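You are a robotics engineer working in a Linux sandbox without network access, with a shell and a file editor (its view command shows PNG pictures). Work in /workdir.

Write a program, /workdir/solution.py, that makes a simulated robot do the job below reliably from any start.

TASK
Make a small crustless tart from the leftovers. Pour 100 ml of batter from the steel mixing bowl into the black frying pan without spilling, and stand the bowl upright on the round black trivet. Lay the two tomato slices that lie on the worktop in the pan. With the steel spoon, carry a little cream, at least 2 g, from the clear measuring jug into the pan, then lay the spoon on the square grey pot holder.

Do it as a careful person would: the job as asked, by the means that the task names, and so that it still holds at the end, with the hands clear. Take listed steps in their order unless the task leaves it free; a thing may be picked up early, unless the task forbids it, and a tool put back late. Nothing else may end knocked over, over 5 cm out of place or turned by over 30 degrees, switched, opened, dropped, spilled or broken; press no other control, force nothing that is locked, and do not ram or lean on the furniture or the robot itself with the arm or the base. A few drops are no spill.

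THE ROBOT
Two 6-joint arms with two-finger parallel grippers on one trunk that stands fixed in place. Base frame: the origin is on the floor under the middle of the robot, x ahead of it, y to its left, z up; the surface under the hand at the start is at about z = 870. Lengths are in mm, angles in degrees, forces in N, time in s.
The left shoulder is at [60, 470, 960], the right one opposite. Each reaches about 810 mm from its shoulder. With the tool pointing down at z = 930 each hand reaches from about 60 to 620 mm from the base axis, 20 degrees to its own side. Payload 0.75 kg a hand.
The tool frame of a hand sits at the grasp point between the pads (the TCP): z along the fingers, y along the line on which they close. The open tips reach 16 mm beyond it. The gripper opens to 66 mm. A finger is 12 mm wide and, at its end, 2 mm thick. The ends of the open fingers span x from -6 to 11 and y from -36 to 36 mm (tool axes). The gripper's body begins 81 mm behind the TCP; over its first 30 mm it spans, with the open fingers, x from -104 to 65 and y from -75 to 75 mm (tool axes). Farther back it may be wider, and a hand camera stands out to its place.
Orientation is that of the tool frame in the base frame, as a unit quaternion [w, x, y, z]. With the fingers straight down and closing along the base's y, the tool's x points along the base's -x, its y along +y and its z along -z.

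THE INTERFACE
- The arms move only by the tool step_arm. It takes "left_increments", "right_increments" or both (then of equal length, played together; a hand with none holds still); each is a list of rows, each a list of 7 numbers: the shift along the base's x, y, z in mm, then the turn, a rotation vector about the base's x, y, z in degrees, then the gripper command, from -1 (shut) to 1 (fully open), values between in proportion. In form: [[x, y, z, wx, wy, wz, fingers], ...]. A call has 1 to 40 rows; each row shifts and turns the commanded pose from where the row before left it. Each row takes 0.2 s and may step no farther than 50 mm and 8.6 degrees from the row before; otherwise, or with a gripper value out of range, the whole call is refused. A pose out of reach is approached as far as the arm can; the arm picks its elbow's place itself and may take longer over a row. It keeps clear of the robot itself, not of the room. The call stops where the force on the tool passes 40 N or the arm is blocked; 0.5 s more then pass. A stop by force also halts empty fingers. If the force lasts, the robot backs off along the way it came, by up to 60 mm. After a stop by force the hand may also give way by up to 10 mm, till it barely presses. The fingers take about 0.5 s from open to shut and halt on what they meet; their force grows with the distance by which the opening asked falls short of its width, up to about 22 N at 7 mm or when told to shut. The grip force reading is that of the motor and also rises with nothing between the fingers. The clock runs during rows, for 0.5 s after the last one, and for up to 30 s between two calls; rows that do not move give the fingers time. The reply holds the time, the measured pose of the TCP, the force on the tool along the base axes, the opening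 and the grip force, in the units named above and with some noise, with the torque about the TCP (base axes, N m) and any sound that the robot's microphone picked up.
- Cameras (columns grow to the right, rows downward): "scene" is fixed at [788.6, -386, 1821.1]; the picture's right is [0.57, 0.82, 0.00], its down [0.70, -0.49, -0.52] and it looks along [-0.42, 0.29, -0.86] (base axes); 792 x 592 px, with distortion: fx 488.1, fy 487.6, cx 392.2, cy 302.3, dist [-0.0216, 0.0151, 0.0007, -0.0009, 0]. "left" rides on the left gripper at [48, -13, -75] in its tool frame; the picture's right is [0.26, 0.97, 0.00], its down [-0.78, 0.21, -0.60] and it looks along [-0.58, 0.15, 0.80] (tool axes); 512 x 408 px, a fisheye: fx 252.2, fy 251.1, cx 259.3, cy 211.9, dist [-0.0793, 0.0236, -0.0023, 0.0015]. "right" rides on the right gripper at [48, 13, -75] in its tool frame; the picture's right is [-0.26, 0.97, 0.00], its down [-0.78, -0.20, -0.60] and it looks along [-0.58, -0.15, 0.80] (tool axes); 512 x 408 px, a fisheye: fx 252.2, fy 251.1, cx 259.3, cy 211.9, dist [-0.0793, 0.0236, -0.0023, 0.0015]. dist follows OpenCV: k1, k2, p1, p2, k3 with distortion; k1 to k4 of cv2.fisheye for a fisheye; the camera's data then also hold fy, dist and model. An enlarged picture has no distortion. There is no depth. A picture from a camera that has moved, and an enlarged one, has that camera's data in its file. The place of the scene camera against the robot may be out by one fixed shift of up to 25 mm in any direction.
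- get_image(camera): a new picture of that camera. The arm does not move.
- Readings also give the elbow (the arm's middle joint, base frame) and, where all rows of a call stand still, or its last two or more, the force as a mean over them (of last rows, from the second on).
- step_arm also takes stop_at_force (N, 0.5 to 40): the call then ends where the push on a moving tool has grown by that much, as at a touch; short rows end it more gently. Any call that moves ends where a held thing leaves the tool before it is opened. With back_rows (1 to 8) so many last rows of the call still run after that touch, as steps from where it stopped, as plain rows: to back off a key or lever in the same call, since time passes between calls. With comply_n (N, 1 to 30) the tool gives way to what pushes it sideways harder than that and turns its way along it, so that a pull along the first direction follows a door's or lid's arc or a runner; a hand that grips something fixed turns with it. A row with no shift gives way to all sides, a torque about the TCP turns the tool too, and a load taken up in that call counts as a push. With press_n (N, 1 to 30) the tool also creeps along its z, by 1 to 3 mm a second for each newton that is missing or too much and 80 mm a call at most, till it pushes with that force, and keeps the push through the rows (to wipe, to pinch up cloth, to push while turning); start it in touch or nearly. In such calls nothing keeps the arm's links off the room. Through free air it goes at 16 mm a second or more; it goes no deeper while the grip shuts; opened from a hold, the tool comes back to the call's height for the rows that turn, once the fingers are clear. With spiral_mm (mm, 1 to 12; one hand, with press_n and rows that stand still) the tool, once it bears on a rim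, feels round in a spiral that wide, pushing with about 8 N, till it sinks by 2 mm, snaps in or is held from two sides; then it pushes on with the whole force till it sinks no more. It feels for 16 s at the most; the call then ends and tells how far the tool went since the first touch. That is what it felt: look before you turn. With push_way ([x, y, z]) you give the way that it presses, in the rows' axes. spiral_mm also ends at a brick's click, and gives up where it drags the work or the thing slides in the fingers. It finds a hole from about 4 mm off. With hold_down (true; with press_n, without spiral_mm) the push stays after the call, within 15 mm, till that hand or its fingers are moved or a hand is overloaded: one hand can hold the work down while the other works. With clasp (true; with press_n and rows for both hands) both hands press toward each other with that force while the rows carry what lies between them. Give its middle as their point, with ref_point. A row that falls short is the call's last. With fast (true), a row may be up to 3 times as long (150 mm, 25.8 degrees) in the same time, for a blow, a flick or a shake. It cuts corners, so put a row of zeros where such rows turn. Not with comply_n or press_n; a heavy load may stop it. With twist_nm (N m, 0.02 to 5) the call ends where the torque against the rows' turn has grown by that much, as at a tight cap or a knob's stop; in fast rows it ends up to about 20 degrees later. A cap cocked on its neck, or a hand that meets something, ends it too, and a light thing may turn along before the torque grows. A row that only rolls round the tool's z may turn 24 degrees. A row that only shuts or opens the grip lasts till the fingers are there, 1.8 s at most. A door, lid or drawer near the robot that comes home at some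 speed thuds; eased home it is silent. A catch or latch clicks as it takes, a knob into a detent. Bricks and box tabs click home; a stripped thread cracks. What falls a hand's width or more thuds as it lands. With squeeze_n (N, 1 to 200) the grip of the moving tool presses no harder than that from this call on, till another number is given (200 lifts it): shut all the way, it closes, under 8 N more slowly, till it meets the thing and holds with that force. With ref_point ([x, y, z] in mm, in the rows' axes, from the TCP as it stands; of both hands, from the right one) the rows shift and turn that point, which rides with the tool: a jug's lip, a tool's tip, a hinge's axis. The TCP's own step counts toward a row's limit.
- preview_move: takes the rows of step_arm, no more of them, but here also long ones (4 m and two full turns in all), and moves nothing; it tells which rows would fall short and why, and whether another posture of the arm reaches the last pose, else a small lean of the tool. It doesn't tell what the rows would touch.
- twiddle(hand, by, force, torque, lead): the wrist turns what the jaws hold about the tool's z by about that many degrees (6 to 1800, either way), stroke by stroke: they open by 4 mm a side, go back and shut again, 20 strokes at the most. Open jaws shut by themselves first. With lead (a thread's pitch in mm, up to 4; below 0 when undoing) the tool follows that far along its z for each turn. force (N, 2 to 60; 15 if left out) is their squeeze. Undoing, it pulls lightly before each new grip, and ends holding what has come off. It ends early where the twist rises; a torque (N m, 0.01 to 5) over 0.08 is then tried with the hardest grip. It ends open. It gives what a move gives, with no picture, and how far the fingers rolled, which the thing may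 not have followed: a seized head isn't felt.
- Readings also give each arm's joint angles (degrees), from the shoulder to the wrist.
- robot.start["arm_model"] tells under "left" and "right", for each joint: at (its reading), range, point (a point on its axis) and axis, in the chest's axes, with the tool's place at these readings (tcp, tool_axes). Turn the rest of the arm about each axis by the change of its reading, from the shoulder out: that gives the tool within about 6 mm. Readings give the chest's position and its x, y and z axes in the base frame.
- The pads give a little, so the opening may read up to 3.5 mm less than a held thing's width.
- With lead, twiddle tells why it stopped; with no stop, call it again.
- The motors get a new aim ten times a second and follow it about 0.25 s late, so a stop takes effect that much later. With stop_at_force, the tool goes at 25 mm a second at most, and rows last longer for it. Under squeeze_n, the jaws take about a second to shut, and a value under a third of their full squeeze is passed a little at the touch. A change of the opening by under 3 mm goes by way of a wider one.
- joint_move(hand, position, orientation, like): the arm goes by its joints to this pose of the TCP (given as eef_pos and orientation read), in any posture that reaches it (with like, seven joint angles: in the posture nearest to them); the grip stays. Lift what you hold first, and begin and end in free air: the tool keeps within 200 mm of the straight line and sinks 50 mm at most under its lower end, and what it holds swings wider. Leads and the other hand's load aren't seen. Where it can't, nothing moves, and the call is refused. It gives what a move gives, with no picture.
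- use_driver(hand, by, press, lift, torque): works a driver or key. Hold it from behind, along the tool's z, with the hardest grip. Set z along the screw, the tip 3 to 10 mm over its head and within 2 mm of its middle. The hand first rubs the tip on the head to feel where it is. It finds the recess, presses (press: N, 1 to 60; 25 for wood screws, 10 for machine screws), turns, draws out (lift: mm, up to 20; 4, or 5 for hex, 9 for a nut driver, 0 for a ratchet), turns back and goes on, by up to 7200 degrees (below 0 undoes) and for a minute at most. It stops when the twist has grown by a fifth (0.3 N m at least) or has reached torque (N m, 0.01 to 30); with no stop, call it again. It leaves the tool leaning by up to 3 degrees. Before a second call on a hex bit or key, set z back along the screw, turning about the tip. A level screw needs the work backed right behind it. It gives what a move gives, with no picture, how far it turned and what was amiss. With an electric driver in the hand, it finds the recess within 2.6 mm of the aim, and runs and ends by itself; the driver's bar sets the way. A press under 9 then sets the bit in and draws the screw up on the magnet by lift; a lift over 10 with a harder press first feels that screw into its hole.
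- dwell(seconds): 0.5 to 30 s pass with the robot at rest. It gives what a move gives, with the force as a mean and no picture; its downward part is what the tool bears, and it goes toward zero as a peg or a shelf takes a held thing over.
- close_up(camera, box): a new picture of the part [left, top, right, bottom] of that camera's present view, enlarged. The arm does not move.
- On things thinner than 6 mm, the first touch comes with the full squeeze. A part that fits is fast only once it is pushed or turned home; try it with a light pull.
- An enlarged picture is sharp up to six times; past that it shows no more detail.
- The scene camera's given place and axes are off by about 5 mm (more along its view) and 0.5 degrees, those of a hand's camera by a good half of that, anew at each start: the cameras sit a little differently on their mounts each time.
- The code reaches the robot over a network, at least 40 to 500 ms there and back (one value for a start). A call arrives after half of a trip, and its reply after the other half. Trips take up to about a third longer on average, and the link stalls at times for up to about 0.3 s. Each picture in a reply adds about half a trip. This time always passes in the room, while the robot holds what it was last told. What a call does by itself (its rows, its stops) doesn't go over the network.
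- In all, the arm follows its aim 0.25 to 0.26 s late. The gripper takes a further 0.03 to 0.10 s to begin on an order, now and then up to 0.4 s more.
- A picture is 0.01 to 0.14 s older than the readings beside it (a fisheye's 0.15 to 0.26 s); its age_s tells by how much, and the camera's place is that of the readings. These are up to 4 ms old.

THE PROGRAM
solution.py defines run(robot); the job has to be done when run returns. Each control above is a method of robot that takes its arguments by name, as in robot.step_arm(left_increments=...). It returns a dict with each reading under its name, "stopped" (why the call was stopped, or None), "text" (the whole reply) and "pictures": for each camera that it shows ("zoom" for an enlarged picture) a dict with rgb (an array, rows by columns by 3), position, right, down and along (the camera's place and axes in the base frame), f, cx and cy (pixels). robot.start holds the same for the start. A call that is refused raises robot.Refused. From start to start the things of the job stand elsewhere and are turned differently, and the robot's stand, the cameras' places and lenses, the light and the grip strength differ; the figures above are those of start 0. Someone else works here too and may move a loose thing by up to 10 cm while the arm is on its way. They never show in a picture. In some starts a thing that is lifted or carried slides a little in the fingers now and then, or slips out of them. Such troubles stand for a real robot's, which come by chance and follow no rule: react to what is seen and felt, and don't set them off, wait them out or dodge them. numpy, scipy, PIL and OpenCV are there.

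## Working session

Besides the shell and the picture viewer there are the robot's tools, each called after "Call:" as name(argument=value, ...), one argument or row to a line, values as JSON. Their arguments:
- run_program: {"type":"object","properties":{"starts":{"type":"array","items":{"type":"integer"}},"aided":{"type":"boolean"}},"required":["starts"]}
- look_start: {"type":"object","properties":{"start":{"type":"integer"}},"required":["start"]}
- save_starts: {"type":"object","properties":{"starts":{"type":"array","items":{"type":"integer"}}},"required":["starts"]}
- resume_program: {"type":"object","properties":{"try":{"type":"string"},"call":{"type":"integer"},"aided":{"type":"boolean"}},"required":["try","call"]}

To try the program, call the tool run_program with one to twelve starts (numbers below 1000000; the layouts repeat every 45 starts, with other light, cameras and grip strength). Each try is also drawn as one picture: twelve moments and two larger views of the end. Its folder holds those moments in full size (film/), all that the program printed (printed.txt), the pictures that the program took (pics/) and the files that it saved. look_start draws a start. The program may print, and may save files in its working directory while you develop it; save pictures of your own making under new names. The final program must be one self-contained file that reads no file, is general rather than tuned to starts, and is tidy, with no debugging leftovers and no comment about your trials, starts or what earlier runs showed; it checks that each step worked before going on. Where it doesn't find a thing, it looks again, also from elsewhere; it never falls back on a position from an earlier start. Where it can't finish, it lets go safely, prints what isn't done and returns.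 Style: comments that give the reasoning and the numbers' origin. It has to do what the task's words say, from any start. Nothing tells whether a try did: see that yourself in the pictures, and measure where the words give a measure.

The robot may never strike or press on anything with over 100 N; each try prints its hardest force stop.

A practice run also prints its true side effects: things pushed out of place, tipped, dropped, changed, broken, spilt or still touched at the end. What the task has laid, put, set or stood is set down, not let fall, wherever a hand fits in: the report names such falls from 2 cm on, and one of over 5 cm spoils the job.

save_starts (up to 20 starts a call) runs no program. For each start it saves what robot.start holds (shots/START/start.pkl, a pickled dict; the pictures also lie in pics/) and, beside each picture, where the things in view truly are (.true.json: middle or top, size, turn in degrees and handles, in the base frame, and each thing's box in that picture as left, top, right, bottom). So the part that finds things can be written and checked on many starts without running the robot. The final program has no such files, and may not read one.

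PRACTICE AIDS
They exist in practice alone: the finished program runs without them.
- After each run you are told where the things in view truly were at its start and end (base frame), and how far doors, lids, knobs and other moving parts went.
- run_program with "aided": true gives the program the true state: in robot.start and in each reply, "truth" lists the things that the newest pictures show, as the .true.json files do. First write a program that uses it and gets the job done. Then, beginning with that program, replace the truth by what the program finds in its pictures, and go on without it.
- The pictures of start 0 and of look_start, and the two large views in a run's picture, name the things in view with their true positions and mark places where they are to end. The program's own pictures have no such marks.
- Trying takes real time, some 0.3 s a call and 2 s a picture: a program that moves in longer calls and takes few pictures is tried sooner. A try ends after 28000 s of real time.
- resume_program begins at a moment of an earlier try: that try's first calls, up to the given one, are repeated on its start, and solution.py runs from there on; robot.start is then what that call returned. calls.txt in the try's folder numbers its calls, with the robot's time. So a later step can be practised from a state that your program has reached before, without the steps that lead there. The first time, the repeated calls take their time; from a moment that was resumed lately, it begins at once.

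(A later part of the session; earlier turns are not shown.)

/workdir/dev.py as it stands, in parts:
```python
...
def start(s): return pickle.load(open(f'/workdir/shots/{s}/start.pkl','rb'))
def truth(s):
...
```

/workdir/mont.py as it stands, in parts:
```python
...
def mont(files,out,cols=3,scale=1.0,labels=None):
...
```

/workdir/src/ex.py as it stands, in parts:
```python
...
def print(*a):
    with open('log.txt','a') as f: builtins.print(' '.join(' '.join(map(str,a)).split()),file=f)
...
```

```bash
cd /workdir && cat src/geom.py src/kin.py src/ex.py mk.py last.py dev.py fastik.py
```

```text
import numpy as np, cv2
from scipy.spatial.transform import Rotation as Rot
from scipy.optimize import least_squares
from scipy import ndimage

def unit(v):
    v=np.asarray(v,float); return v/np.linalg.norm(v,axis=-1,keepdims=True)
def turn(axis,deg):
    return Rot.from_rotvec(unit(axis)*np.radians(deg)).as_matrix()
def rotvec(R): return np.degrees(Rot.from_matrix(R).as_rotvec())
def from_rotvec(v): return Rot.from_rotvec(np.radians(v)).as_matrix()
def from_quat(q): return Rot.from_quat([q[1],q[2],q[3],q[0]]).as_matrix()

class View:
    def __init__(s,pic):
        s.rgb=pic['rgb']; s.p=np.array(pic['position'],float)
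        u,_,vt=np.linalg.svd(np.array([pic['right'],pic['down'],pic['along']],float).T); s.R=u@vt
        s.f=np.array([pic['f'],pic.get('fy',pic['f'])]); s.c=np.array([pic['cx'],pic['cy']])
        s.model=pic.get('model'); s.k=np.array(pic.get('dist',np.zeros(5)),float)
    def project(s,P):
        return s.pixel((np.asarray(P,float)-s.p)@s.R)
    def pixel(s,q):
        k=s.k
        if s.model=='fisheye':
            r=np.hypot(q[...,0],q[...,1])+1e-9; t=np.arctan2(r,q[...,2]); t2=t*t
            xy=q[...,:2]*(t*(1+t2*(k[0]+t2*(k[1]+t2*(k[2]+t2*k[3]))))/r)[...,None]
        else:
            xy=s.distort(q[...,:2]/np.maximum(q[...,2:],1e-6))
        return xy*s.f+s.c
    def distort(s,xy):
        k=s.k; x,y=xy[...,0],xy[...,1]; r2=x*x+y*y; g=1+r2*(k[0]+r2*(k[1]+r2*k[4]))
        return np.stack([x*g+2*k[2]*x*y+k[3]*(r2+2*x*x),y*g+k[2]*(r2+2*y*y)+2*k[3]*x*y],-1)
    def ray(s,uv):
        d=(np.asarray(uv,float)-s.c)/s.f; k=s.k
        if s.model=='fisheye':
            r=np.linalg.norm(d,axis=-1)+1e-9; t=r.copy()
            for _ in range(12):
                t2=t*t; t=r/(1+t2*(k[0]+t2*(k[1]+t2*(k[2]+t2*k[3]))))
            q=np.concatenate([d*(np.sin(t)/r)[...,None],np.cos(t)[...,None]],-1)
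        else:
            xy=d.copy()
            for _ in range(12): xy=xy+d-s.distort(xy)
            q=unit(np.concatenate([xy,np.ones_like(xy[...,:1])],-1))
        return q@s.R.T
    def on_level(s,uv,z):
        d=s.ray(uv); return s.p+d*((z-s.p[2])/d[...,2:])
    def plan(s,x0,x1,y0,y1,z,step):
        X,Y=np.meshgrid(np.arange(x0,x1,step),np.arange(y0,y1,step),indexing='ij')
        uv=s.project(np.stack([X,Y,np.full_like(X,z,dtype=float)],-1)).astype(np.float32)
        return cv2.remap(s.rgb,uv[...,0],uv[...,1],cv2.INTER_LINEAR)
from geom import *
X,Y,Z=np.eye(3)
DOWN=np.diag([-1.,1.,-1.])
class Chain:
    def __init__(s,start,side):
        m=start['arm_model'][side]; live=[0,1,3,4,5,6]
        o=np.array(start['chest position'],float)
        s.at=np.array(m['at'])[live]; s.range=np.array(m['range'])[live]
        s.point=np.array(m['point'])[live]+o; s.axis=unit(np.array(m['axis'])[live])
        s.tcp=np.array(m['tcp'])+o
        u,_,vt=np.linalg.svd(np.array(m['tool_axes']).T); s.R=u@vt
        s.shoulder=s.point[1]
    def forward(s,q):
        R=np.eye(3); t=np.zeros(3); pts=[]; axes=[]
        Q=Rot.from_rotvec(s.axis*np.radians(q-s.at)[:,None]).as_matrix()
        for i in range(6):
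            pts.append(R@s.point[i]+t); axes.append(R@s.axis[i])
            t=t+R@(s.point[i]-Q[i]@s.point[i]); R=R@Q[i]
        return R@s.tcp+t,R@s.R,np.array(pts),np.array(axes)
    def solve(s,p,R,q):
        q=np.array(q,float)
        for _ in range(60):
            p1,R1,pts,axes=s.forward(q)
            e=np.r_[p-p1,200*np.radians(rotvec(R@R1.T))]
            if np.linalg.norm(e)<0.05: break
            J=np.r_[np.cross(axes,p1-pts).T,200*axes.T]
            d=np.degrees(J.T@np.linalg.solve(J@J.T+25*np.eye(6),e))
            q=np.clip(q+d*min(1,20/np.abs(d).max()),s.range[:,0],s.range[:,1]); q[2]=max(q[2],13)
        return q,np.linalg.norm(e)
from kin import *
import pickle,time,json
np.set_printoptions(precision=1,suppress=True,linewidth=200)
KNOWN=('stopped','text','time','chest position','chest axes','truth','pictures')
def T(r):
    d={}
    for x in r.get('truth',[]):
        n=x['name'].split()[-1]
        if n=='slice': n='big' if x['size'][0]>44 else 'small'
        if 'clear' in x['name']: n='clear'
        d[n]=x
    return d
def aim(z,ydir):
    z=unit(z); y=unit(ydir-z*(z@ydir)); return np.array([np.cross(y,z),y,z]).T
class Arm:
    def __init__(s,robot,side):
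        s.robot=robot; s.side=side
        st=robot.start
        s.chain=Chain(MODEL,side)
        if side+'_eef_pos' not in st: st=robot.dwell(seconds=0.5)
        s.read(st); s.cp=s.p.copy(); s.cR=s.R.copy(); s.g=1. if s.w>60 else -1.
    def read(s,r):
        k=s.side+'_'; s.r=r
        s.p=np.array(r[k+'eef_pos']); s.R=from_quat(r[k+'orientation']); s.F=np.array(r[k+'contact_force']); s.M=np.array(r[k+'moment'])
        s.w=r[k+'gripper_width']; s.ff=r[k+'finger_force']; s.q=np.delete(r[k+'joint angles'],2)
    def rows(s,poses,v=25,w=5):
        rows=[]
        for p,R in poses:
            p=np.array(p,float); d=p-s.cp; rv=rotvec(R@s.cR.T)
            n=int(max(1,np.ceil(np.linalg.norm(d)/v-1e-6),np.ceil(np.linalg.norm(rv)/w-1e-6)))
            rows+=[[*(d/n),*(rv/n),s.g]]*n; s.cp=p; s.cR=R
        return rows
    def send(s,rows,tag='',**kw):
        for i in range(0,len(rows),40):
            r=s.robot.step_arm(**{s.side+'_increments':[[float(x) for x in a] for a in rows[i:i+40]]},**kw); s.read(r)
            if r['stopped']: break
        print(f"{s.side[0]} {tag} t={r['time']} p",s.p,'err',s.p-s.cp,rotvec(s.R@s.cR.T),'F',s.F,'w',s.w,s.ff,'q',s.q.round(),r['stopped'] or '',[(k,v) for k,v in r.items() if k not in KNOWN and 'allow' not in k and not k.startswith(('left_','right_'))] or '')
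        if r['stopped'] or np.linalg.norm(s.p-s.cp)>35: s.cp=s.p.copy(); s.cR=s.R.copy(); print('RESYNC')
        return r
    def go(s,p,R=None,v=25,w=5,tag='',**kw):
        return s.send(s.rows([(p,s.cR if R is None else R)],v,w),tag,**kw)
    def path(s,poses,v=25,w=5,tag='',**kw): return s.send(s.rows(poses,v,w),tag,**kw)
    def grip(s,mm,n=1,**kw):
        s.g=float(np.clip(mm/33-1,-1,1)); return s.send([[0,0,0,0,0,0,s.g]]*n,'grip',**kw)
    def pic(s,name,cam=None):
        r=s.robot.get_image(camera=cam or s.side); p=list(r['pictures'].values())[0]
        keep(name,p,s,r); return View(p)
    def zoom(s,name,view,P,half,cam='scene'):
        uv=view.project(P); h=half*view.f[0]/np.linalg.norm(P-view.p); H,W=view.rgb.shape[:2]
        box=[max(0,uv[0]-h*1.33),max(0,uv[1]-h),min(W,uv[0]+h*1.33),min(H,uv[1]+h)]
        r=s.robot.close_up(camera=cam,box=[int(b) for b in box]); p=r['pictures']['zoom']; keep(name,p,s,r); return View(p)
def keep(name,p,arm,r):
    cv2.imwrite(name+'.png',p['rgb'][:,:,::-1])
    d={k:(v.tolist() if hasattr(v,'tolist') else v) for k,v in p.items() if k!='rgb'}
    d.update(q=arm.q.tolist(),tcp=arm.p.tolist(),R=arm.R.tolist(),side=arm.side,w=arm.w,truth=T(r))
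    json.dump(d,open(name+'.json','w'))
import builtins
def print(*a):
    with open('log.txt','a') as f: builtins.print(' '.join(' '.join(map(str,a)).split()),file=f)
OFF={'right':np.array([-1.54,-1.0,0.61,5.13,-1.58,0.23]),'left':np.array([-0.37,-0.25,0.01,0.64,0.57,-0.93])}
def real(a):
    q,_=a.chain.solve(a.p,a.R,a.q); return a.chain.forward(q+OFF[a.side])[:2]
def order(a,p,R):
    q,e=a.chain.solve(np.array(p,float),R,a.q)
    if e>8: raise RuntimeError(f'UNREACH {p} {e} {q}')
    return a.chain.forward(q-OFF[a.side])[:2]
def to(a,p,R,fix=0,**kw):
    P,Q=order(a,p,R); r=a.go(P,Q,**kw)
    for i in range(fix):
        if np.linalg.norm(P-a.p)<2: break
        r=a.go(a.cp+(P-a.p),Q@a.R.T@a.cR,tag='fix')
    return r
def show(a,k):
    t=T(a.r).get(k); print('   ',k,t and (t['centre'],t['yaw'],t['tilt'],t['foot_top_z']),'real',real(a)[0])
MODEL={'arm_model': {'left': {'at': [59.52, 9.69, 0.0, 61.49, 0.0, 109.48, 59.41], 'range': [[-175.0, 175.0], [-104.0, 70.0], [0.0, 0.0], [2.0, 178.0], [-175.0, 175.0], [-105.0, 126.0], [-175.0, 175.0]], 'point': [[60.0, 470.0, -48.0], [60.0, 470.0, 0.0], [60.0, 470.0, 0.0], [115.4, 375.9, 285.7], [211.4, 212.7, 350.2], [259.4, 131.1, 382.4], [258.8, 132.2, 277.7]], 'axis': [[0.0, 0.0, -1.0], [0.8618, 0.5072, 0.0], [0.0, 0.0, 0.0], [0.8618, 0.5072, 0.0], [-0.4801, 0.8158, -0.3225], [0.8619, 0.5072, 0.0], [0.0059, -0.0101, 0.9999]], 'slides': [False, False, False, False, False, False, False], 'tcp': [258.3, 133.2, 182.7], 'tool_axes': [[-1.0, 0.0011, 0.0052], [0.0012, 0.9999, 0.0101], [-0.0051, 0.0101, -0.9999]]}, 'right': {'at': [60.05, 17.88, 0.0, 49.67, -0.07, 113.13, 59.84], 'range': [[-175.0, 175.0], [-104.0, 70.0], [0.0, 0.0], [2.0, 178.0], [-175.0, 175.0], [-105.0, 126.0], [-175.0, 175.0]], 'point': [[60.0, -470.0, -48.1], [60.0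, -470.0, 0.0], [60.0, -470.0, 0.0], [134.3, -341.1, 267.2], [226.6, -180.9, 343.6], [272.7, -100.8, 381.8], [272.2, -102.0, 277.0]], 'axis': [[0.0, 0.0, 1.0], [-0.8665, 0.4992, 0.0], [0.0, 0.0, 0.0], [-0.8665, 0.4992, 0.0], [0.4614, 0.8008, 0.3818], [-0.8662, 0.4996, -0.0012], [-0.005, -0.011, -0.9999]], 'slides': [False, False, False, False, False, False, False], 'tcp': [271.8, -103.0, 182.0], 'tool_axes': [[-1.0, -0.0023, 0.0042], [-0.0024, 0.9999, -0.0109], [-0.0042, -0.011, -0.9999]]}}, 'chest position': [-0.2, -0.1, 960.0]}
def touch(a,n=12):
    for i in range(n):
        z=a.p[2]; a.go(a.cp-Z*3,tag='dn')
        if z-a.p[2]<0.7 and a.p[2]-a.cp[2]>7: break
    a.go(np.r_[a.cp[:2],a.p[2]-1],tag='relax')
import sys,re
out=''
for f in ['src/geom.py','src/kin.py','src/ex.py']+sys.argv[1:]:
    out+=re.sub(r'(?m)^from (geom|kin|ex) import \*\n','',open(f).read())+'\n'
open('solution.py','w').write(out)
import sys,glob,os
from mont import mont
d=sorted(glob.glob('runs/*'),key=os.path.getmtime)[-1]; print(d)
N=[n for n in sys.argv[3:] if os.path.exists(f'{d}/{n}.png')]
if N: mont([f'{d}/{n}.png' for n in N],'v/a.png',int(sys.argv[1]),float(sys.argv[2]),N)
if os.path.exists(d+'/log.txt'): print(open(d+'/log.txt').read())
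import sys,json,pickle,glob,os
sys.path.insert(0,'/workdir/src')
from geom import *
from mont import mont
np.set_printoptions(precision=2,suppress=True,linewidth=180)
def start(s): return pickle.load(open(f'/workdir/shots/{s}/start.pkl','rb'))
def truth(s):
    t=json.load(open(f'/workdir/shots/{s%45}/pics/000_scene.true.json'))['things']
    d={}
    for x in t:
        n=x['name'].split()[-1]
        if n=='slice': n='big' if x['size'][0]>44 else 'small'
        if 'clear' in x['name']: n='clear'
        d[n]=x
    return d
def loadpic(path):
    path=path.replace('.png','')
    j=json.load(open(path+'.json')); j['rgb']=cv2.imread(path+'.png')[:,:,::-1].copy(); return j
def save(n,rgb): cv2.imwrite(n,np.ascontiguousarray(rgb[:,:,::-1]) if rgb.ndim==3 else rgb)
from dev import *
from kin import *
def aim(z,ydir):
    z=unit(z); y=unit(ydir-z*(z@ydir)); return np.array([np.cross(y,z),y,z]).T
def ik(p,R,side):
    sg=1 if side=='right' else -1
    w=p-199.7*R[:,2]-[60,-470*sg,960]
    a=np.arctan2(w[1],w[0]); r=np.hypot(w[0],w[1]); d=np.hypot(r,w[2])
    slack=605.9-d; d=min(d,605.8)
    up=np.arctan2(r,w[2])-np.arccos((305.9**2+d*d-300**2)/(2*305.9*d))
    bend=np.pi-np.arccos((305.9**2+300**2-d*d)/(2*305.9*300))
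    f=up+bend; rad=np.array([np.cos(a),np.sin(a),0]); s=np.cross(Z,rad)
    fa=rad*np.sin(f)+Z*np.cos(f); dn=np.cross(s,fa)
    z=R[:,2]; q5=np.arccos(np.clip(z@fa,-1,1)); q4=np.arctan2(z@s,z@dn)
    ax=unit(np.cross(fa,z)); q6=np.arctan2(np.cross(ax,R[:,1])@z,ax@R[:,1])
    return np.degrees([sg*a,up,bend,sg*q4,q5,sg*q6])+[0,-11.24,11.24,0,0,0],slack
if __name__=='__main__':
    s=start(0)
    for sd in('left','right'): print(ik(np.array(s[sd+'_eef_pos']),from_quat(s[sd+'_orientation']),sd),s[sd+'_joint angles'])
    lean=np.radians(14)
    for pan in ((490,-30),(590,-30),(590,20)):
      pan=np.r_[pan,0.]; rad=unit(pan-[60,-470,0])
      print(pan)
      for phi in (90,110,130,180):
        row=[]
        for dl in (-90,-60,-45,-30,-15,0,15,30,45,60,90):
            d=turn(Z,dl)@-rad; out=turn(Z,phi)@d
            z=-Z*np.cos(lean)-out*np.sin(lean); G=aim(z,-out); g=out*104+z*25
            sl=[];Q=[]
            for th in range(0,76,15):
                Tt=turn(np.cross(Z,d),th); lip=pan+Z*(945+100*max(0,1-th/70))
                q,k=ik(lip+Tt@(g-d*104),Tt@G,'right'); sl.append(k);Q.append(q)
            Q=np.array(Q)
            row.append(f'{dl}:{sl[0]:.0f}/{sl[-1]:.0f} q5 {Q[:,4].min():.0f}-{Q[:,4].max():.0f}')
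        print(phi,' | '.join(row))
```

```bash
cd /workdir && cat exp/sp.py exp/bowl.py exp/e17.py exp/e18.py
```

```text
G=turn(Y,-40)@DOWN
TIP=np.array([117.,0,-5])
FLAT=aim(turn(Y,-7.5)@X,-Z); HOLD=np.array([-132.,0,-15])
def frame(head,pitch,roll=0): return turn(Z,head)@turn(Y,pitch)@turn(X,roll)
def rsp(tip,Q): return np.array(tip,float)+Q@(HOLD-TIP),Q@FLAT
def jugpose(J,u,al,lean=15):
    side=np.cross(Z,u)
    Gj=turn(u,lean)@aim(-Z+0.05*u,-u); g=J-u*58+Z*(1015-18)
    piv=J+u*52+Z*870; Q=turn(side,al)
    return piv+Q@(g-piv),Q@Gj
lean=np.radians(17); DEPTH=30
def gpose(base,out,Tt=np.eye(3)):
    z=-Z*np.cos(lean)-out*np.sin(lean); return base+Tt@(Z*105+out*104+z*DEPTH),Tt@aim(z,-out)
def take(R,b,out):
    p,G=gpose(b,out); z=G[:,2]
    to(R,p-z*110,G); to(R,p-z*60,G,1); to(R,p,G,2,v=10)
    R.grip(20); R.grip(0); show(R,'bowl')
    R.go(R.cp+Z*90,v=6); show(R,'bowl')
def put(R,b,out):
    p,G=gpose(b,out); z=G[:,2]
    to(R,p+Z*60,G,v=15,w=4); to(R,p+Z*5,G,1,v=5); to(R,p-Z*5,G,v=2); show(R,'bowl')
    R.grip(20); R.grip(50); R.go(R.cp-z*110,v=12); show(R,'bowl')
def weigh(R,name,sc):
    s=np.array([415,-630,888.]); put(R,s,unit([-1,.2,0]))
    to(R,[330,-600,1080],turn(Y,15)@DOWN); R.grip(66,2); v=R.pic(name+'v'); R.zoom(name,v,np.array([294,-630,888.]),50,'right')
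    R.zoom(name+'s',sc,s+Z*80,125)
    take(R,np.r_[T(R.r)['bowl']['centre'][:2],888],unit([-1,.2,0]))
def pourpose(pan,th):
    rad=unit(pan-[60,-470,0]); d=turn(Z,-80)@-rad; out=turn(Z,90)@d
    Tt=turn(np.cross(Z,d),th); lip=pan-d*20+Z*(975+100*max(0,1-(th/70)**1.5))
    return gpose(lip-Tt@(d*104+Z*105),out,Tt)
def pickspoon(L,t):
    z=G[:,2]; L.g=-0.1
    s=t['spoon']; tip=np.array([s['centre'][0]+25+4,s['centre'][1]+2,870.])
    to(L,tip-z*16+Z*100-X*50,G,v=35,w=8)
    to(L,tip-z*16+Z*45,G,v=8); to(L,tip-z*16+Z*20,G,v=5)
    e=order(L,tip-z*16,G)[0]-L.p; L.go(L.cp+[e[0],e[1],-18],v=4); touch(L)
    L.grip(0); show(L,'spoon')
    for d,v in ((-Z*2,4),(-X*30,6),(-X*30,6),(-X*50,10),(Z*50,10),(Z*50,10),(Z*110,15)):
        L.go(L.cp+d,v=v)
    show(L,'spoon')

def slice_(robot,A,name,t,pan,sc):
    c=np.r_[t[name]['centre'][:2],870.]; sh=A.chain.shoulder; hd=np.degrees(np.arctan2(*(c-sh)[1::-1]))
    Q=turn(Z,hd)@turn(Y,-15)@DOWN; z=Q[:,2]; A.g=1
    to(A,c-z*16+Z*120,Q,v=35,w=8); to(A,c-z*16+Z*50,Q,1); A.pic(name+'0'); to(A,c-z*16+Z*20,Q,1,v=5); A.pic(name+'1')
    e=order(A,c-z*16,Q)[0]-A.p; A.go(A.cp+[e[0],e[1],-15],v=4); touch(A); A.pic(name+'2')
    A.grip(0,squeeze_n=8); A.pic(name+'3'); A.go(A.cp+Z*100,v=10); show(A,name); A.pic(name+'4')
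    d=unit((pan-sh)*[1,1,0]); Q=turn(Z,np.degrees(np.arctan2(d[1],d[0])))@turn(Y,-30)@DOWN; z=Q[:,2]; c=pan-d*45+Z*878
    to(A,c-z*16+Z*90,Q); to(A,c-z*16+Z*12,Q,1,v=8); show(A,name); A.pic(name+'5'); A.grip(60,squeeze_n=200); show(A,name); A.go(A.cp+Z*100,v=15); A.pic(name+'6'); show(A,name)
def run(robot):
    L,R=Arm(robot,'left'),Arm(robot,'right')
    t=T(robot.start); sc=View(robot.start['pictures']['scene']); pan=np.array([490,-30,0.])
    slice_(robot,R,'big',t,pan,sc); to(R,[300,-200,1150],DOWN)
    slice_(robot,L,'small',t,pan,sc); to(L,[300,150,1100],DOWN)
    pickspoon(L,t)
    H=np.array([340,120,1080.]); Q=frame(40,15); ax=(Q@FLAT)[:,2]
    R.grip(43); R.q=np.array([79,5,115,70,-45,-145.]); p,M=order(R,H+Q@HOLD-ax*90,Q@FLAT); q,_=R.chain.solve(p,M,R.q); print(q)
    x,y,z,w=Rot.from_matrix(M).as_quat()
    r=robot.joint_move(hand='right',position=list(p),orientation=[w,x,y,z],like=list(np.insert(q,2,0))); R.read(r); R.cp=p; R.cR=M; print(r['text'])
    R.go(R.cp); R.go(R.cp)
    to(L,H,Q@G,1); show(L,'spoon'); L.pic('hl'); R.pic('h0')
    to(R,H+Q@HOLD-ax*50-Z*35,Q@FLAT); R.pic('h1'); to(R,H+Q@HOLD-ax*50+Z*35,Q@FLAT); R.pic('h2')
    to(R,H+Q@HOLD-ax*50,Q@FLAT,2); R.pic('h3')
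    R.go(R.cp+ax*50,v=8); e=order(R,H+Q@HOLD,Q@FLAT)[0]-R.p; R.go(R.cp+e); R.pic('h4'); R.zoom('hs',sc,H-X*80,140)
    R.grip(0); assert R.w>1; L.grip(40); L.go(L.cp-(Q@G)[:,2]*70); show(R,'spoon'); R.pic('h5'); L.pic('h6')
def run(robot):
    L,R=Arm(robot,'left'),Arm(robot,'right'); sc=L.pic('sc','scene'); pan=np.array([490,-30,0.])
    R.cp=R.p-[.7,-.9,-10.8]; R.cR=from_rotvec([1.1,-.5,.3])@R.R; L.cp=L.p-[.3,1.4,1.5]
    J0=np.array([440,231,0.]); hd=82; u=-turn(Z,hd)@X; J=pan+[-12,266,0]; LEAN=30; TURN=55
    W=lambda *w:[order(R,*rsp(J+u*d+Z*z,frame(hd,p))) for d,z,p in w]
    R.go(R.cp-Z*20-R.R[:,2]*120); R.path(W((230,1040,12)),v=25,w=5); show(R,'spoon'); R.pic('r0')
    def jp(f,al,up=0):
        p,Q=jugpose(J0+(J-J0)*f,turn(Z,TURN*(1-f))@u,al,LEAN); return p+Z*up,Q
    p,Gj=jp(0,0); z=Gj[:,2]; L.g=.5
    to(L,p-z*100,Gj); L.pic('j0'); to(L,p-z*50,Gj,2); L.pic('j1'); L.go(L.cp+z*50,v=8); L.go(L.cp+order(L,p,Gj)[0]-L.p)
    L.grip(12); L.grip(0); show(L,'jug'); L.pic('j2')
    to(L,*jp(0,0,25),v=5); show(L,'jug')
    L.path([order(L,*jp(f,0,25)) for f in np.linspace(0,1,8)[1:]],v=8,w=4); show(L,'jug')
    to(L,*jp(1,0,0),v=4); show(L,'jug')
    L.path([order(L,*jp(1,a)) for a in np.linspace(0,49,11)[1:]],v=6,w=2); show(L,'jug'); L.pic('j3'); R.pic('r1'); R.zoom('js',sc,J+u*120+Z*950,160)
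    for k in range(2):
        R.path(W((190,1000,12),(90,985,15),(35,958,19),(30,922,25)),v=15,w=3); show(R,'spoon'); L.pic(f'a{k}')
        R.path(W((45,982,12),(80,992,12),(190,992,12)),v=20,w=6); show(R,'spoon'); L.pic(f'b{k}'); R.zoom(f'c{k}',sc,J+u*190+Z*950,130)
        R.path(W((220,950,20),(225,905,35),(230,900,48)),v=15,w=5); robot.dwell(seconds=2); show(R,'spoon'); R.zoom(f'd{k}',sc,J+u*190+Z*900,130)
        R.path(W((220,980,20)),v=25,w=7)
    R.path(W((230,1040,12)))
    L.path([order(L,*jp(1,a)) for a in np.linspace(49,0,11)[1:]],v=6,w=2); show(L,'jug')
    to(L,*jp(1,0,25),v=5); L.path([order(L,*jp(f,0,25)) for f in np.linspace(1,0,8)[1:]],v=8,w=4); to(L,*jp(0,0,-8),v=4); show(L,'jug')
    L.grip(12); L.grip(40); L.go(L.cp-L.R[:,2]*90,v=10); show(L,'jug')
    H=np.array([340,120,1060.]); Q=frame(40,15); z=(Q@G)[:,2]
    to(L,H-z*80,Q@G); to(R,H+Q@HOLD-(Q@FLAT)[:,2]*120,Q@FLAT); to(R,H+Q@HOLD,Q@FLAT,1); show(R,'spoon')
    to(L,H-z*40,Q@G,1); L.pic('e0'); L.go(L.cp+z*40,v=8); L.grip(0); R.grip(43); R.go(R.cp-R.R[:,2]*70); show(L,'spoon')
    c=np.array([370,448,882.]); Q=frame(0,0); p=c+Q@X*18+Z*20
    to(L,[260,200,1090],Q@G); to(L,p+Z*200,Q@G); L.pic('e1'); to(L,p+Z*25,Q@G,1); show(L,'spoon'); L.go(L.cp-Z*15,v=4); touch(L); show(L,'spoon'); L.grip(12); L.grip(30); L.go(L.cp+Z*150,v=15); show(L,'spoon'); L.pic('e2'); L.zoom('e3',sc,c,130)
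```

```bash
cd /workdir && cat pose_true.py ba2.py pool1.py mont.py; python -c "
from dev import *
s=start(0); print(s.keys()); print({k:(v if k!='rgb' else v.shape) for k,v in s['pictures']['left'].items()}); 
for k,v in truth(0).items(): print(k,v)
"; ls runs; nproc; python -c "import cv2,scipy,numpy;print(cv2.__version__,scipy.__version__,numpy.__version__)"
```

```text
from dev import *
from kin import *
import copy
def finger_mask(v,tcp,R,w):
    m=np.zeros(v.rgb.shape[:2],np.uint8)
    for sg in (1,-1):
        pts=np.array([[-8,-2,18],[8,-2,18],[-8,4,18],[8,4,18],[24,34,-42],[-20,34,-42],[34,40,-50],[30,-2,-60],[-30,-2,-60],[34,44,-80],[-40,44,-80],[-45,-8,-80]],float)
        pts[:,1]=sg*(pts[:,1]+w/2)
        P=pts@R.T+tcp
        t=np.linspace(0,1,6)[:,None,None,None]
        Q=(P[:,None]*t+P[None]*(1-t)).reshape(-1,3)
        cv2.fillConvexPoly(m,cv2.convexHull(v.project(Q).round().astype(np.int32)),1)
    yy,xx=np.indices(m.shape)
    m[np.hypot(xx-v.c[0],yy-v.c[1])>250]=1
    m[:3]=1;m[-3:]=1;m[:,:3]=1;m[:,-3:]=1
    return m==0
def samp(im,uv):
    uv=uv.astype(np.float32)
    sh=uv.shape[:-1]; uv=uv.reshape(-1,sh[-1],2)
    o=cv2.remap(im,uv[...,0],uv[...,1],cv2.INTER_LINEAR)
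    return o.reshape(sh+im.shape[2:])
def ring(c,r,n=90,da=0):
    a=np.arange(n)*2*np.pi/n+da
    return np.array(c)+r*np.stack([np.cos(a),np.sin(a),0*a],1)
G=dict(bowl=(110,973),pan=(140,920),floor=(104,875),trivet=(90,886),big=(23,874),small=(19,874),pool=(66,893))
def circles(T,G=G):
    ctr={k:np.array(T[k]['centre'][:2]) for k in ('bowl','pan','trivet','big','small')}
    ctr['pan']=ctr['pan']-[88,0]; ctr['floor']=ctr['pan']; ctr['pool']=ctr['bowl']
    return {k:(np.r_[ctr[k],G[k][1]],G[k][0]) for k in G}
def moved(v,x,pivot):
    w=copy.copy(v); D=from_rotvec(x[:3]); w.R=D@v.R; w.p=pivot+D@(v.p-pivot)+x[3:6]; return w
def edges(v,lg,ok,c,r,rng):
    n=int(max(24,r*0.9))
    uv=v.project(ring(c,r,n)); t=unit(v.project(ring(c,r,n,0.01))-uv); nn=np.stack([t[:,1],-t[:,0]],1)
    o=np.arange(-rng-1,rng+1.01,0.25)
    U=uv[:,None]+nn[:,None]*o[None,:,None]
    s=samp(lg,U); good=samp(ok.astype(np.float32),U).min(1)>0.99
    g=np.linalg.norm(s[:,8:]-s[:,:-8],axis=2); i=g.argmax(1)
    good&=(i>0)&(i<g.shape[1]-1)&(g.max(1)>0.08)
    return U[np.arange(n),i+4][good]
def resid(v,uv,c,r):
    P=v.on_level(uv,c[2]); d=unit(P-c); Q=c+r*d
    a=v.project(Q); t=unit(v.project(Q+np.cross(Z,d))-a)
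    return (uv-a)[:,0]*t[:,1]-(uv-a)[:,1]*t[:,0]
def feat(rgb,s=0.8):
    l=np.log(cv2.GaussianBlur(rgb.astype(np.float32),(0,0),s)+40)
    return np.dstack([l.mean(2),3*(l[...,2]-l[...,0])]).astype(np.float32)
def true_pose(j,C,names=None):
    v=View(j); tcp=np.array(j['tcp']); R=np.array(j['R']); ok=finger_mask(v,tcp,R,j['w'])
    names=names or list(C)
    lg=feat(v.rgb); l2=feat(v.rgb,1.6)
    gx=cv2.Sobel(l2,-1,1,0)/8*ok[...,None]; gy=cv2.Sobel(l2,-1,0,1)/8*ok[...,None]
    P=np.concatenate([ring(*C[k],int(max(24,C[k][1]*.5))) for k in names]); P2=np.concatenate([ring(*C[k],int(max(24,C[k][1]*.5)),0.01) for k in names])
    t=unit(v.project(P2)-v.project(P))
    a=np.arange(-8,8.1,0.8); cand=np.stack(np.meshgrid(a,a,a),-1).reshape(-1,3); D=from_rotvec(cand)
    q=(np.einsum('kji,nj->kni',D,P-tcp)+tcp-v.p)@v.R; uv=v.pixel(q)
    g=np.linalg.norm(samp(gx,uv)*t[None,:,1:]-samp(gy,uv)*t[None,:,:1],axis=2)
    x=np.r_[cand[np.minimum(g,0.08).sum(1).argmax()],0,0,0]
    for rng in (8,6,4,3,2):
        w=moved(v,x,tcp); E={k:edges(w,lg,ok,*C[k],rng) for k in names}; E={k:e for k,e in E.items() if len(e)>5}
        f=lambda x:np.concatenate([resid(moved(v,x,tcp),e,*C[k]) for k,e in E.items()]+[x[3:]/20])
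        x=least_squares(f,x,loss='cauchy',f_scale=rng/3).x
    return x,E,np.median(np.abs(f(x))),ok
if __name__=='__main__':
    data=[];ims=[]
    for s in (0,30,12):
        C=circles(truth(s))
        for k in range(13):
            j=loadpic(f'runs/005_start{s}/c{k:02d}')
            x,E,e,ok=true_pose(j,C); data.append((s,j,x,E))
            print(s,k,x.round(1),round(e,2),sum(map(len,E.values())))
            if s==0 and k in(0,1,4,7,9,6):
                im=j['rgb'][:,:,::-1].copy(); im[~ok]=im[~ok]//2+60
                for e in E.values():
                    for u in e: im[int(round(u[1])),int(round(u[0]))]=(0,255,0)
                ims.append(im)
    mont(ims,'v/a.png',3); pickle.dump(data,open('v/d.pkl','wb'))
from pose_true import *
G2=dict(bowl=(110.3,975),pan=(140,920),floor=(106,878),trivet=(90,887),big=(24.3,874),small=(20.8,874))
C=circles(truth(30),G2); ch=Chain(start(0),'left'); D=[]
for k in range(5):
    j=loadpic(f'runs/010_start30/c{k}'); x,E,e,ok=true_pose(j,C,['pan','floor','big','small','trivet']); print(x,e,{a:len(b) for a,b in E.items()})
    p,R,pts,ax=ch.forward(np.array(j['q'])); J=np.r_[ax.T,np.radians(np.cross(ax,p-pts).T)]
    if abs(x[2])<10: D.append((View(j),np.array(j['tcp']),J,E))
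f=lambda a:np.concatenate([resid(moved(v,J@a,t),e,*C[k]) for v,t,J,E in D for k,e in E.items()]+[a/3])
a=least_squares(f,np.zeros(6),loss='soft_l1').x; print(a,np.median(abs(f(a))))
ims=[]
for v,t,J,E in D[:4]:
    w=moved(v,J@a,t); ims.append(w.plan(200,520,90,320,885,0.5)[:,:,::-1])
for v,t,J,E in D[:4]:
    w=moved(v,J@a,t); ims.append(np.vstack([w.plan(360,520,110,340,z,0.5)[:,:,::-1] for z in (932,1015)]))
mont(ims,'v/a.png',4)
from pose_true import *
def circ(c,n,r,N=240,da=0):
    a=np.arange(N)*2*np.pi/N+da; u=unit(np.cross(Y,n)); w=np.cross(n,u)
    return c+r*(np.cos(a)[:,None]*u+np.sin(a)[:,None]*w)
def edg(v,lg,c,n,r,rng,pol=0):
    uv=v.project(circ(c,n,r)); nn=unit(v.project(circ(c,n,r,da=0.01))-uv)[:,::-1]*[1,-1]
    nn*=np.sign(((v.project(circ(c,n,r+1))-uv)*nn).sum(1))[:,None]
    o=np.arange(-rng-1,rng+1.01,0.25); U=uv[:,None]+nn[:,None]*o[None,:,None]
    s=samp(lg,U); d=s[:,8:]-s[:,:-8]
    g=np.linalg.norm(d,axis=2) if pol==0 else pol*d[...,0]
    i=g.argmax(1); good=(i>0)&(i<g.shape[1]-1)&(g.max(1)>0.03)&(s[...,0].min(1)>1)
    return U[np.arange(len(uv)),i+4][good]
def res(v,uv,c,n,r):
    d=v.ray(uv); P=v.p+d*(((c-v.p)@n)/(d@n))[:,None]; return np.linalg.norm(P-c,axis=1)-r
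ims=[]
for f in ['008_start30/s0','009_start30/s0']+[f'009_start30/w{k}s' for k in range(6)]+['008_start30/s1','008_start30/s3']+[f'009_start30/h{k}' for k in range(1,6)]:
    j=loadpic('runs/'+f); v=View(j); lg=feat(v.rgb,1.0); c=np.array(j['truth']['bowl']['centre'])+[0,8,52]
    x=np.r_[c,0,0]
    held='h' in f[12:] or f[-2:] in('s1','s3')
    for rng in (30,15,6,3):
        n=unit([x[3],x[4],1]); e=edg(v,lg,x[:3],n,110,rng,-1)
        o=least_squares(lambda x:np.r_[res(v,e,x[:3],unit([x[3],x[4],1]),110),x[3:]*(10 if held else 1e4)],x,loss='cauchy',f_scale=rng/10); x=o.x
    n=unit([x[3],x[4],1])
    best=[]
    for dep in np.arange(80,104,1.):
        rr=np.arange(46,72,0.25); U=np.stack([v.project(circ(x[:3]-n*dep,Z,r)) for r in rr],1); s=samp(lg,U)
        g=np.minimum(np.linalg.norm(s[:,4:]-s[:,:-4],axis=2),0.1).sum(0); best.append((g.max(),dep,rr[g.argmax()+2]))
    _,dep,r=max(best); y=np.array([dep,r,0.]); side=unit(np.cross(Z,c-v.p))
    C=lambda y:x[:3]-n*y[0]+side*y[2]
    for rng in (5,3,2):
        e2=edg(v,lg,C(y),Z,y[1],rng); o2=least_squares(lambda y:res(v,e2,C(y),Z,y[1]),y,loss='cauchy',f_scale=0.3); y=o2.x
    print(f,(x[:3]-c).round(1),np.degrees(x[3:]),np.median(np.abs(o.fun)).round(2),y,len(e2),np.median(np.abs(o2.fun)).round(2))
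import sys,cv2,numpy as np
def mont(files,out,cols=3,scale=1.0,labels=None):
    ims=[cv2.imread(f) if isinstance(f,str) else f for f in files]
    h=min(i.shape[0] for i in ims); ims=[cv2.resize(i,(i.shape[1]*h//i.shape[0],h),interpolation=cv2.INTER_AREA) for i in ims]; w=max(i.shape[1] for i in ims)
    rows=(len(ims)+cols-1)//cols
    M=np.zeros((rows*h,cols*w,3),np.uint8)
    for k,i in enumerate(ims):
        r,c=divmod(k,cols); M[r*h:r*h+i.shape[0],c*w:c*w+i.shape[1]]=i
        if labels: cv2.putText(M,str(labels[k]),(c*w+5,r*h+22),0,0.7,(0,255,255),2)
    if scale!=1: M=cv2.resize(M,None,fx=scale,fy=scale,interpolation=cv2.INTER_AREA)
    cv2.imwrite(out,M)
dict_keys(['stopped', 'text', 'time', 'left_eef_pos', 'left_orientation', 'left_contact_force', 'left_moment', 'left_gripper_width', 'left_finger_force', 'left_joint angles', 'left_elbow', 'right_eef_pos', 'right_orientation', 'right_contact_force', 'right_moment', 'right_gripper_width', 'right_finger_force', 'right_joint angles', 'right_elbow', 'chest position', 'chest axes', 'pictures', 'arm_model'])
{'position': array([ 210.8,  120.2, 1217.4]), 'right': array([-0.25,  0.97,  0.01]), 'down': array([0.78, 0.2 , 0.6 ]), 'along': array([ 0.57,  0.16, -0.8 ]), 'f': 252.2, 'cx': 259.3, 'cy': 211.9, 'fy': 251.1, 'dist': array([-0.08,  0.02, -0.  ,  0.  ]), 'model': 'fisheye', 'age_s': 0.222, 'rgb': (408, 512, 3)}
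bowl {'name': 'steel mixing bowl', 'centre': [363.0, -321.0, 922.0], 'size': [220.0, 217.0, 105.0], 'yaw': -89.0, 'tilt': 0, 'foot_top_z': [870.0, 975.0], 'box': [233, 306, 351, 413]}
pan {'name': 'frying pan', 'centre': [578.0, -30.0, 913.0], 'size': [456.0, 280.0, 86.0], 'yaw': 0.0, 'tilt': 0, 'foot_top_z': [870.0, 956.0], 'handles': [[737.0, -30.0, 934.0]], 'box': [384, 283, 571, 471]}
trivet {'name': 'trivet', 'centre': [600.0, -290.0, 879.0], 'size': [180.0, 180.0, 18.0], 'yaw': -90.0, 'tilt': 0, 'foot_top_z': [870.0, 888.0], 'box': [328, 416, 425, 516]}
big {'name': 'tomato slice', 'centre': [286.0, -58.0, 873.0], 'size': [48.0, 48.0, 5.0], 'yaw': -126.0, 'tilt': 0, 'foot_top_z': [870.0, 875.0], 'box': [375, 281, 396, 300]}
small {'name': 'tomato slice', 'centre': [261.0, 63.0, 873.0], 'size': [40.0, 40.0, 5.0], 'yaw': -21.0, 'tilt': 0, 'foot_top_z': [870.0, 875.0], 'box': [414, 251, 430, 266]}
spoon {'name': 'steel spoon', 'centre': [344.0, 146.0, 881.0], 'size': [268.0, 57.0, 21.0], 'yaw': -1.0, 'tilt': 17, 'foot_top_z': [862.0, 901.0], 'handles': [[307.0, 147.0, 881.0]], 'box': [436, 227, 512, 305]}
jug {'name': 'measuring jug', 'centre': [440.0, 216.0, 942.0], 'size': [173.0, 120.0, 145.0], 'yaw': -90.0, 'tilt': 0, 'foot_top_z': [870.0, 1015.0], 'handles': [[440.0, 135.0, 950.0]], 'box': [493, 216, 570, 295]}
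holder {'name': 'pot holder', 'centre': [387.0, 471.0, 876.0], 'size': [162.0, 171.0, 12.0], 'yaw': -67.0, 'tilt': 0, 'foot_top_z': [870.0, 882.0], 'box': [539, 184, 616, 246]}
004_start0
005_start0
005_start12
005_start30
006_start30
007_start30
008_start30
009_start30
010_start30
011_start30
012_start30
013_start30
014_start30
015_start30
016_start30
017_start30
018_start30
019_start30
020_start30
021_start30
022_start30
023_start30
024_start30
025_start30
026_start30
027_start30
028_start30
029_start30
030_start30
031_start30
032_start30
033_start30
034_start30
035_start30
036_start30
037_start30
038_start30
039_start30
040_start30
2
4.12.0 1.16.1 2.3.5
```

```bash
cd /workdir && python -c "
from dev import *
S=[0,3,7,12]
mont([f'shots/{s}/pics/000_scene.png' for s in S],'v/a.png',2,1.0,[str(s) for s in S])
mont([f'shots/{s}/pics/000_{c}.png' for s in S for c in ('left','right')],'v/b.png',4,0.9,[f'{s}{c}' for s in S for c in 'lr'])
"
```

```text
(no output)
```

View /workdir/v/a.png

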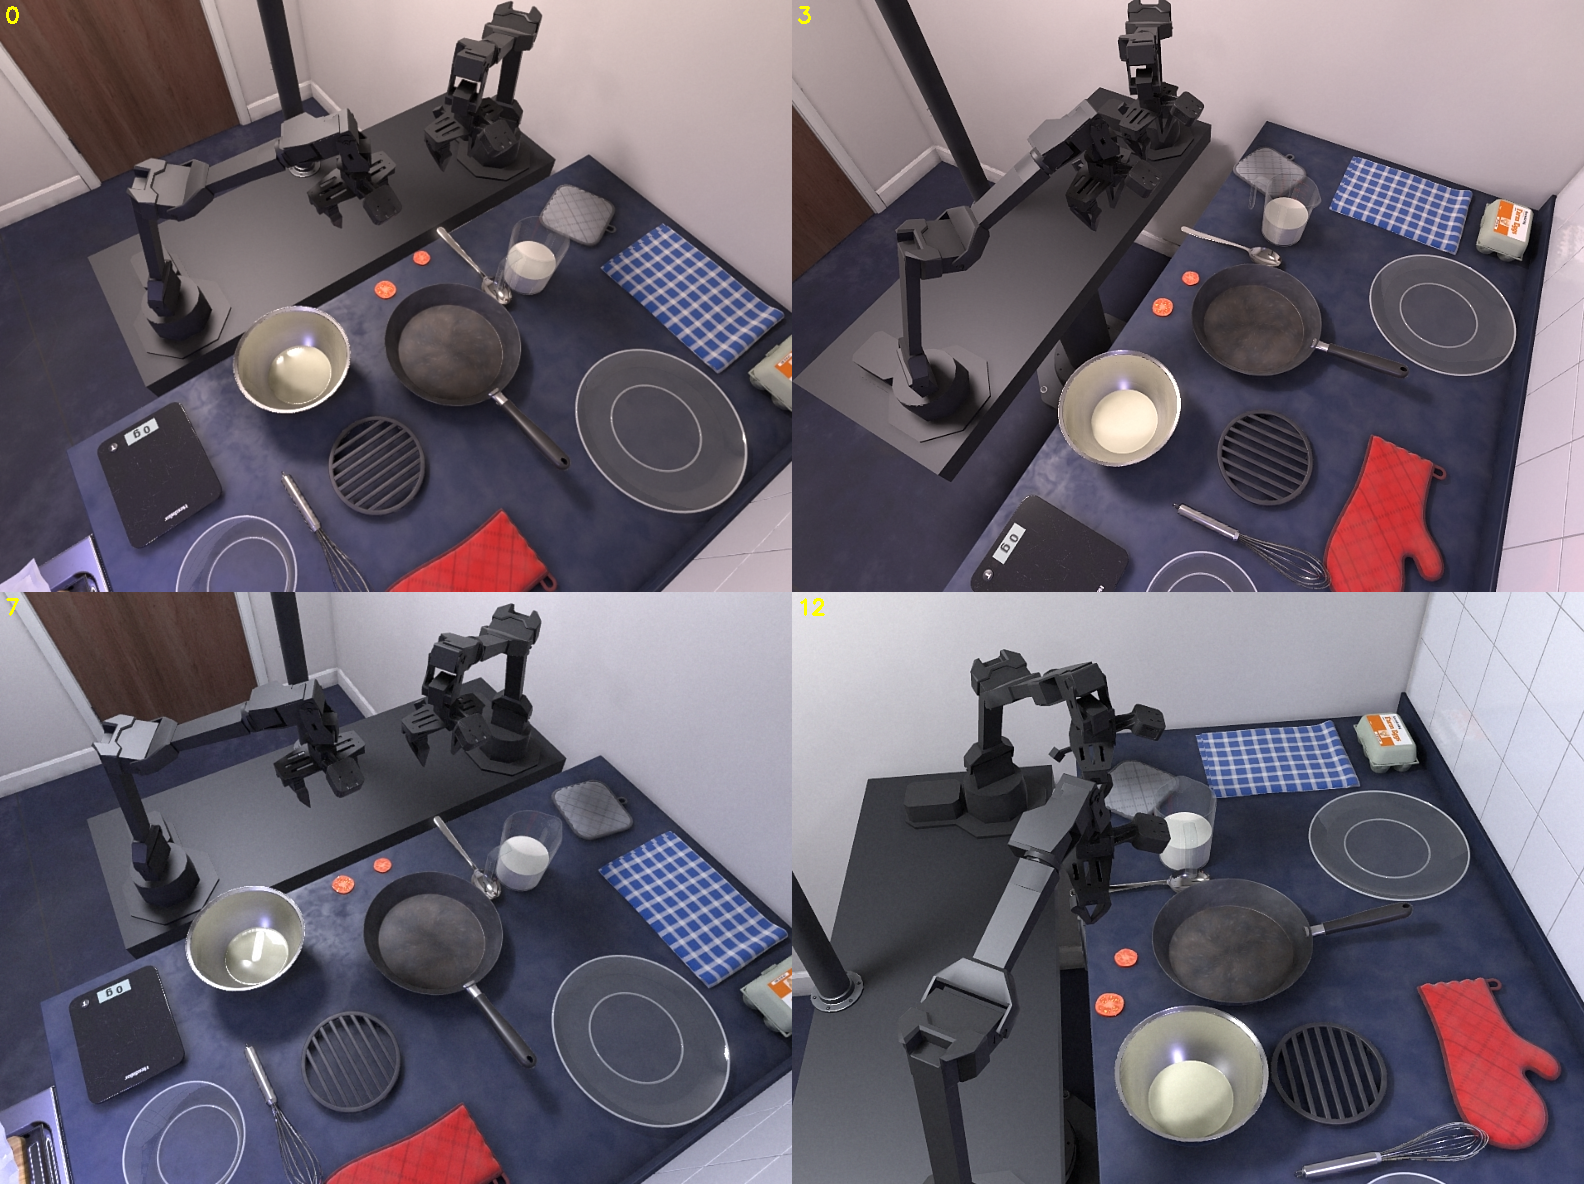

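View /workdir/v/b.png

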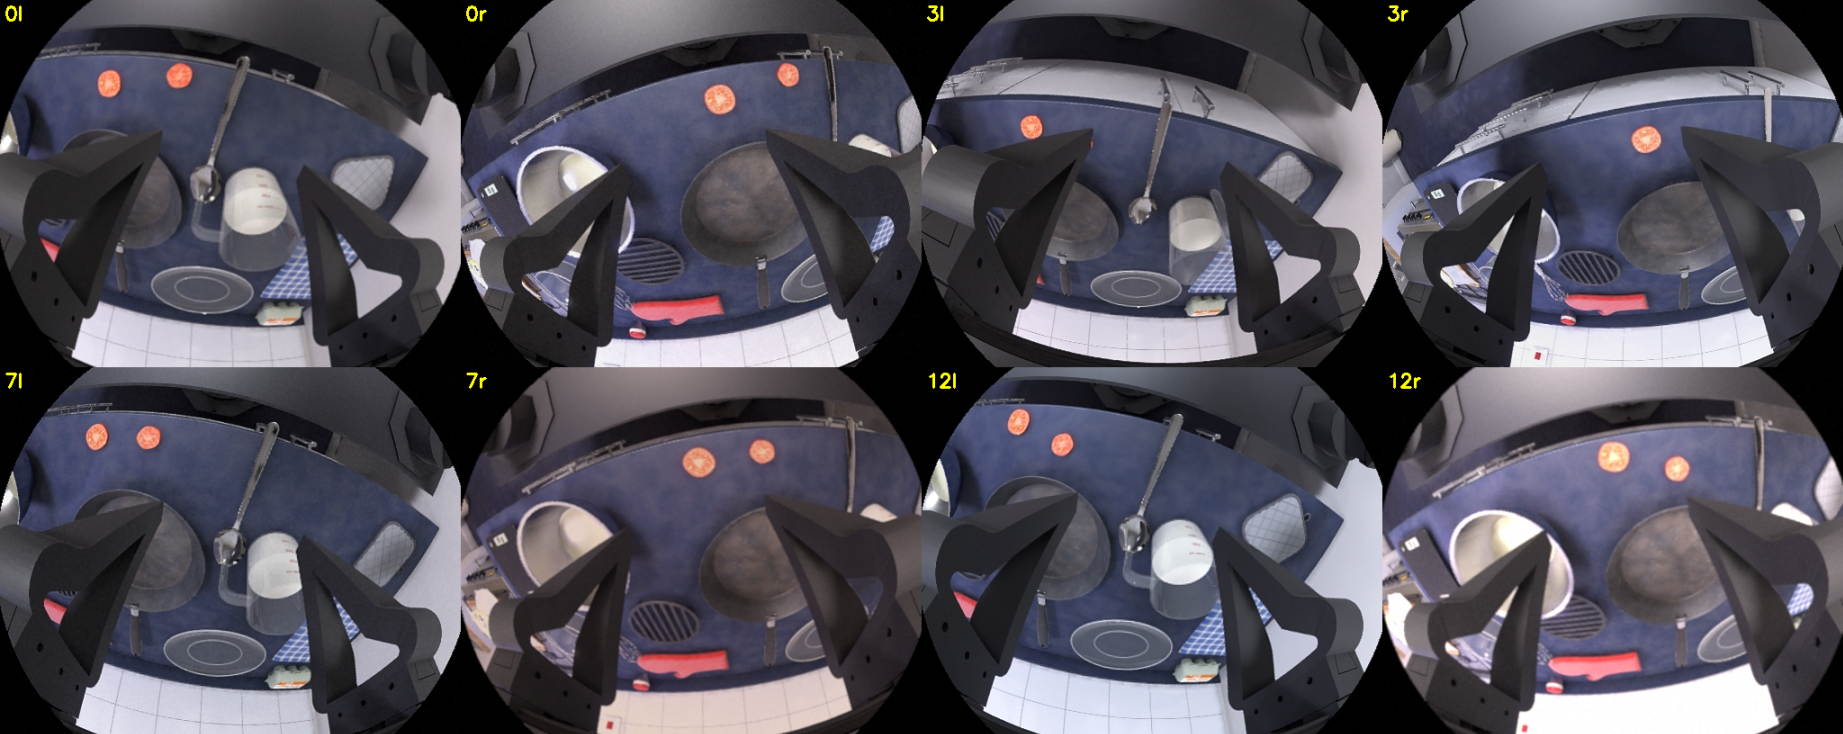

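```bash
cd /workdir && df -h . | tail -1; du -sh runs; ls runs/040_start30 runs/040_start30/pics | head -60; head -c 600 runs/040_start30/pics/$(ls runs/040_start30/pics | grep json | tail -1); tail -5 runs/040_start30/calls.txt; python -c "
from dev import *
P=np.array([start(s)['pictures']['scene']['position'] for s in range(60)]); print(P.round().astype(int).tolist())
print([start(s)['pictures']['scene']['rgb'].shape for s in range(0,60,10)],[start(s)['pictures']['scene']['f'] for s in range(0,60,5)])
print(np.array([np.r_[start(s)['left_eef_pos'],start(s)['right_eef_pos']] for s in range(60)]).std(0))
print(np.array([start(s)['chest position'] for s in range(60)]).std(0))
"
```

```text
/dev/vda        252G  2.4G   79G   3% /
675M	runs
runs/040_start30:
a0.json
a0.png
a1.json
a1.png
b0.json
b0.png
b1.json
b1.png
c0.json
c0.png
c1.json
c1.png
calls.txt
d0.json
d0.png
d1.json
d1.png
e0.json
e0.png
e1.json
e1.png
e2.json
e2.png
e3.json
e3.png
film
film.png
j0.json
j0.png
j1.json
j1.png
j2.json
j2.png
j3.json
j3.png
js.json
js.png
log.txt
pics
printed.txt
r0.json
r0.png
r1.json
r1.png
sc.json
sc.png
solution.py

runs/040_start30/pics:
103_left.json
103_left.png
104_scene.json
104_scene.png
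107_right.json
107_right.png
110_left.json
110_left.png
114_left.json
114_left.png
{"position": [865.6, -335.7, 1821.2], "right": [0.4736, 0.8807, 0.0], "down": [0.7455, -0.4008, -0.5326], "along": [-0.469, 0.2522, -0.8464], "f": 2966.9, "cx": -707.9, "cy": 740.6, "age_s": 0.092}156 230.1 s step_arm
157 231.6 s step_arm
158 234.3 s step_arm
159 234.6 s get_image
160 234.9 s close_up
[[789, -386, 1821], [895, -326, 1860], [202, -1123, 1752], [703, -576, 1825], [910, -399, 1810], [801, -708, 2112], [627, -833, 2102], [881, -352, 1836], [888, -463, 1772], [784, -521, 1821], [698, -814, 2022], [890, -531, 1725], [296, -875, 1966], [852, -443, 1765], [829, 518, 1859], [774, -731, 1639], [595, -851, 2072], [888, -566, 1772], [322, -1011, 1927], [339, -1390, 2038], [491, -993, 1827], [746, -485, 1808], [740, -541, 1803], [864, -468, 1777], [953, -545, 1735], [755, -616, 1737], [690, -454, 1810], [683, -523, 1798], [734, -469, 1810], [883, -442, 1749], [866, -336, 1821], [688, -534, 1848], [882, -732, 2078], [629, -532, 1773], [762, -584, 1739], [468, -628, 1741], [411, -793, 1586], [887, -476, 1732], [838, -433, 1822], [478, -800, 2046], [302, -647, 1735], [671, -489, 1835], [848, -485, 1782], [721, -673, 1746], [794, -638, 1686], [878, -590, 1593], [846, -399, 1844], [599, -621, 1807], [915, -751, 1537], [887, -369, 1839], [823, -617, 1693], [483, -726, 1741], [779, -486, 1806], [852, -626, 1667], [649, -640, 1783], [890, -533, 1685], [862, -697, 1564], [739, -613, 1659], [612, -556, 1782], [859, -589, 2127]]
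[(592, 792, 3), (592, 792, 3), (592, 792, 3), (592, 792, 3), (592, 792, 3), (592, 792, 3)] [488.1, 650.7, 684.2, 560.2, 784.0, 501.1, 530.6, 505.1, 650.1, 528.8, 499.6, 521.6]
[ 9.55 22.59  2.82 15.17 50.97  3.6 ]
[0.1  0.11 0.11]
```

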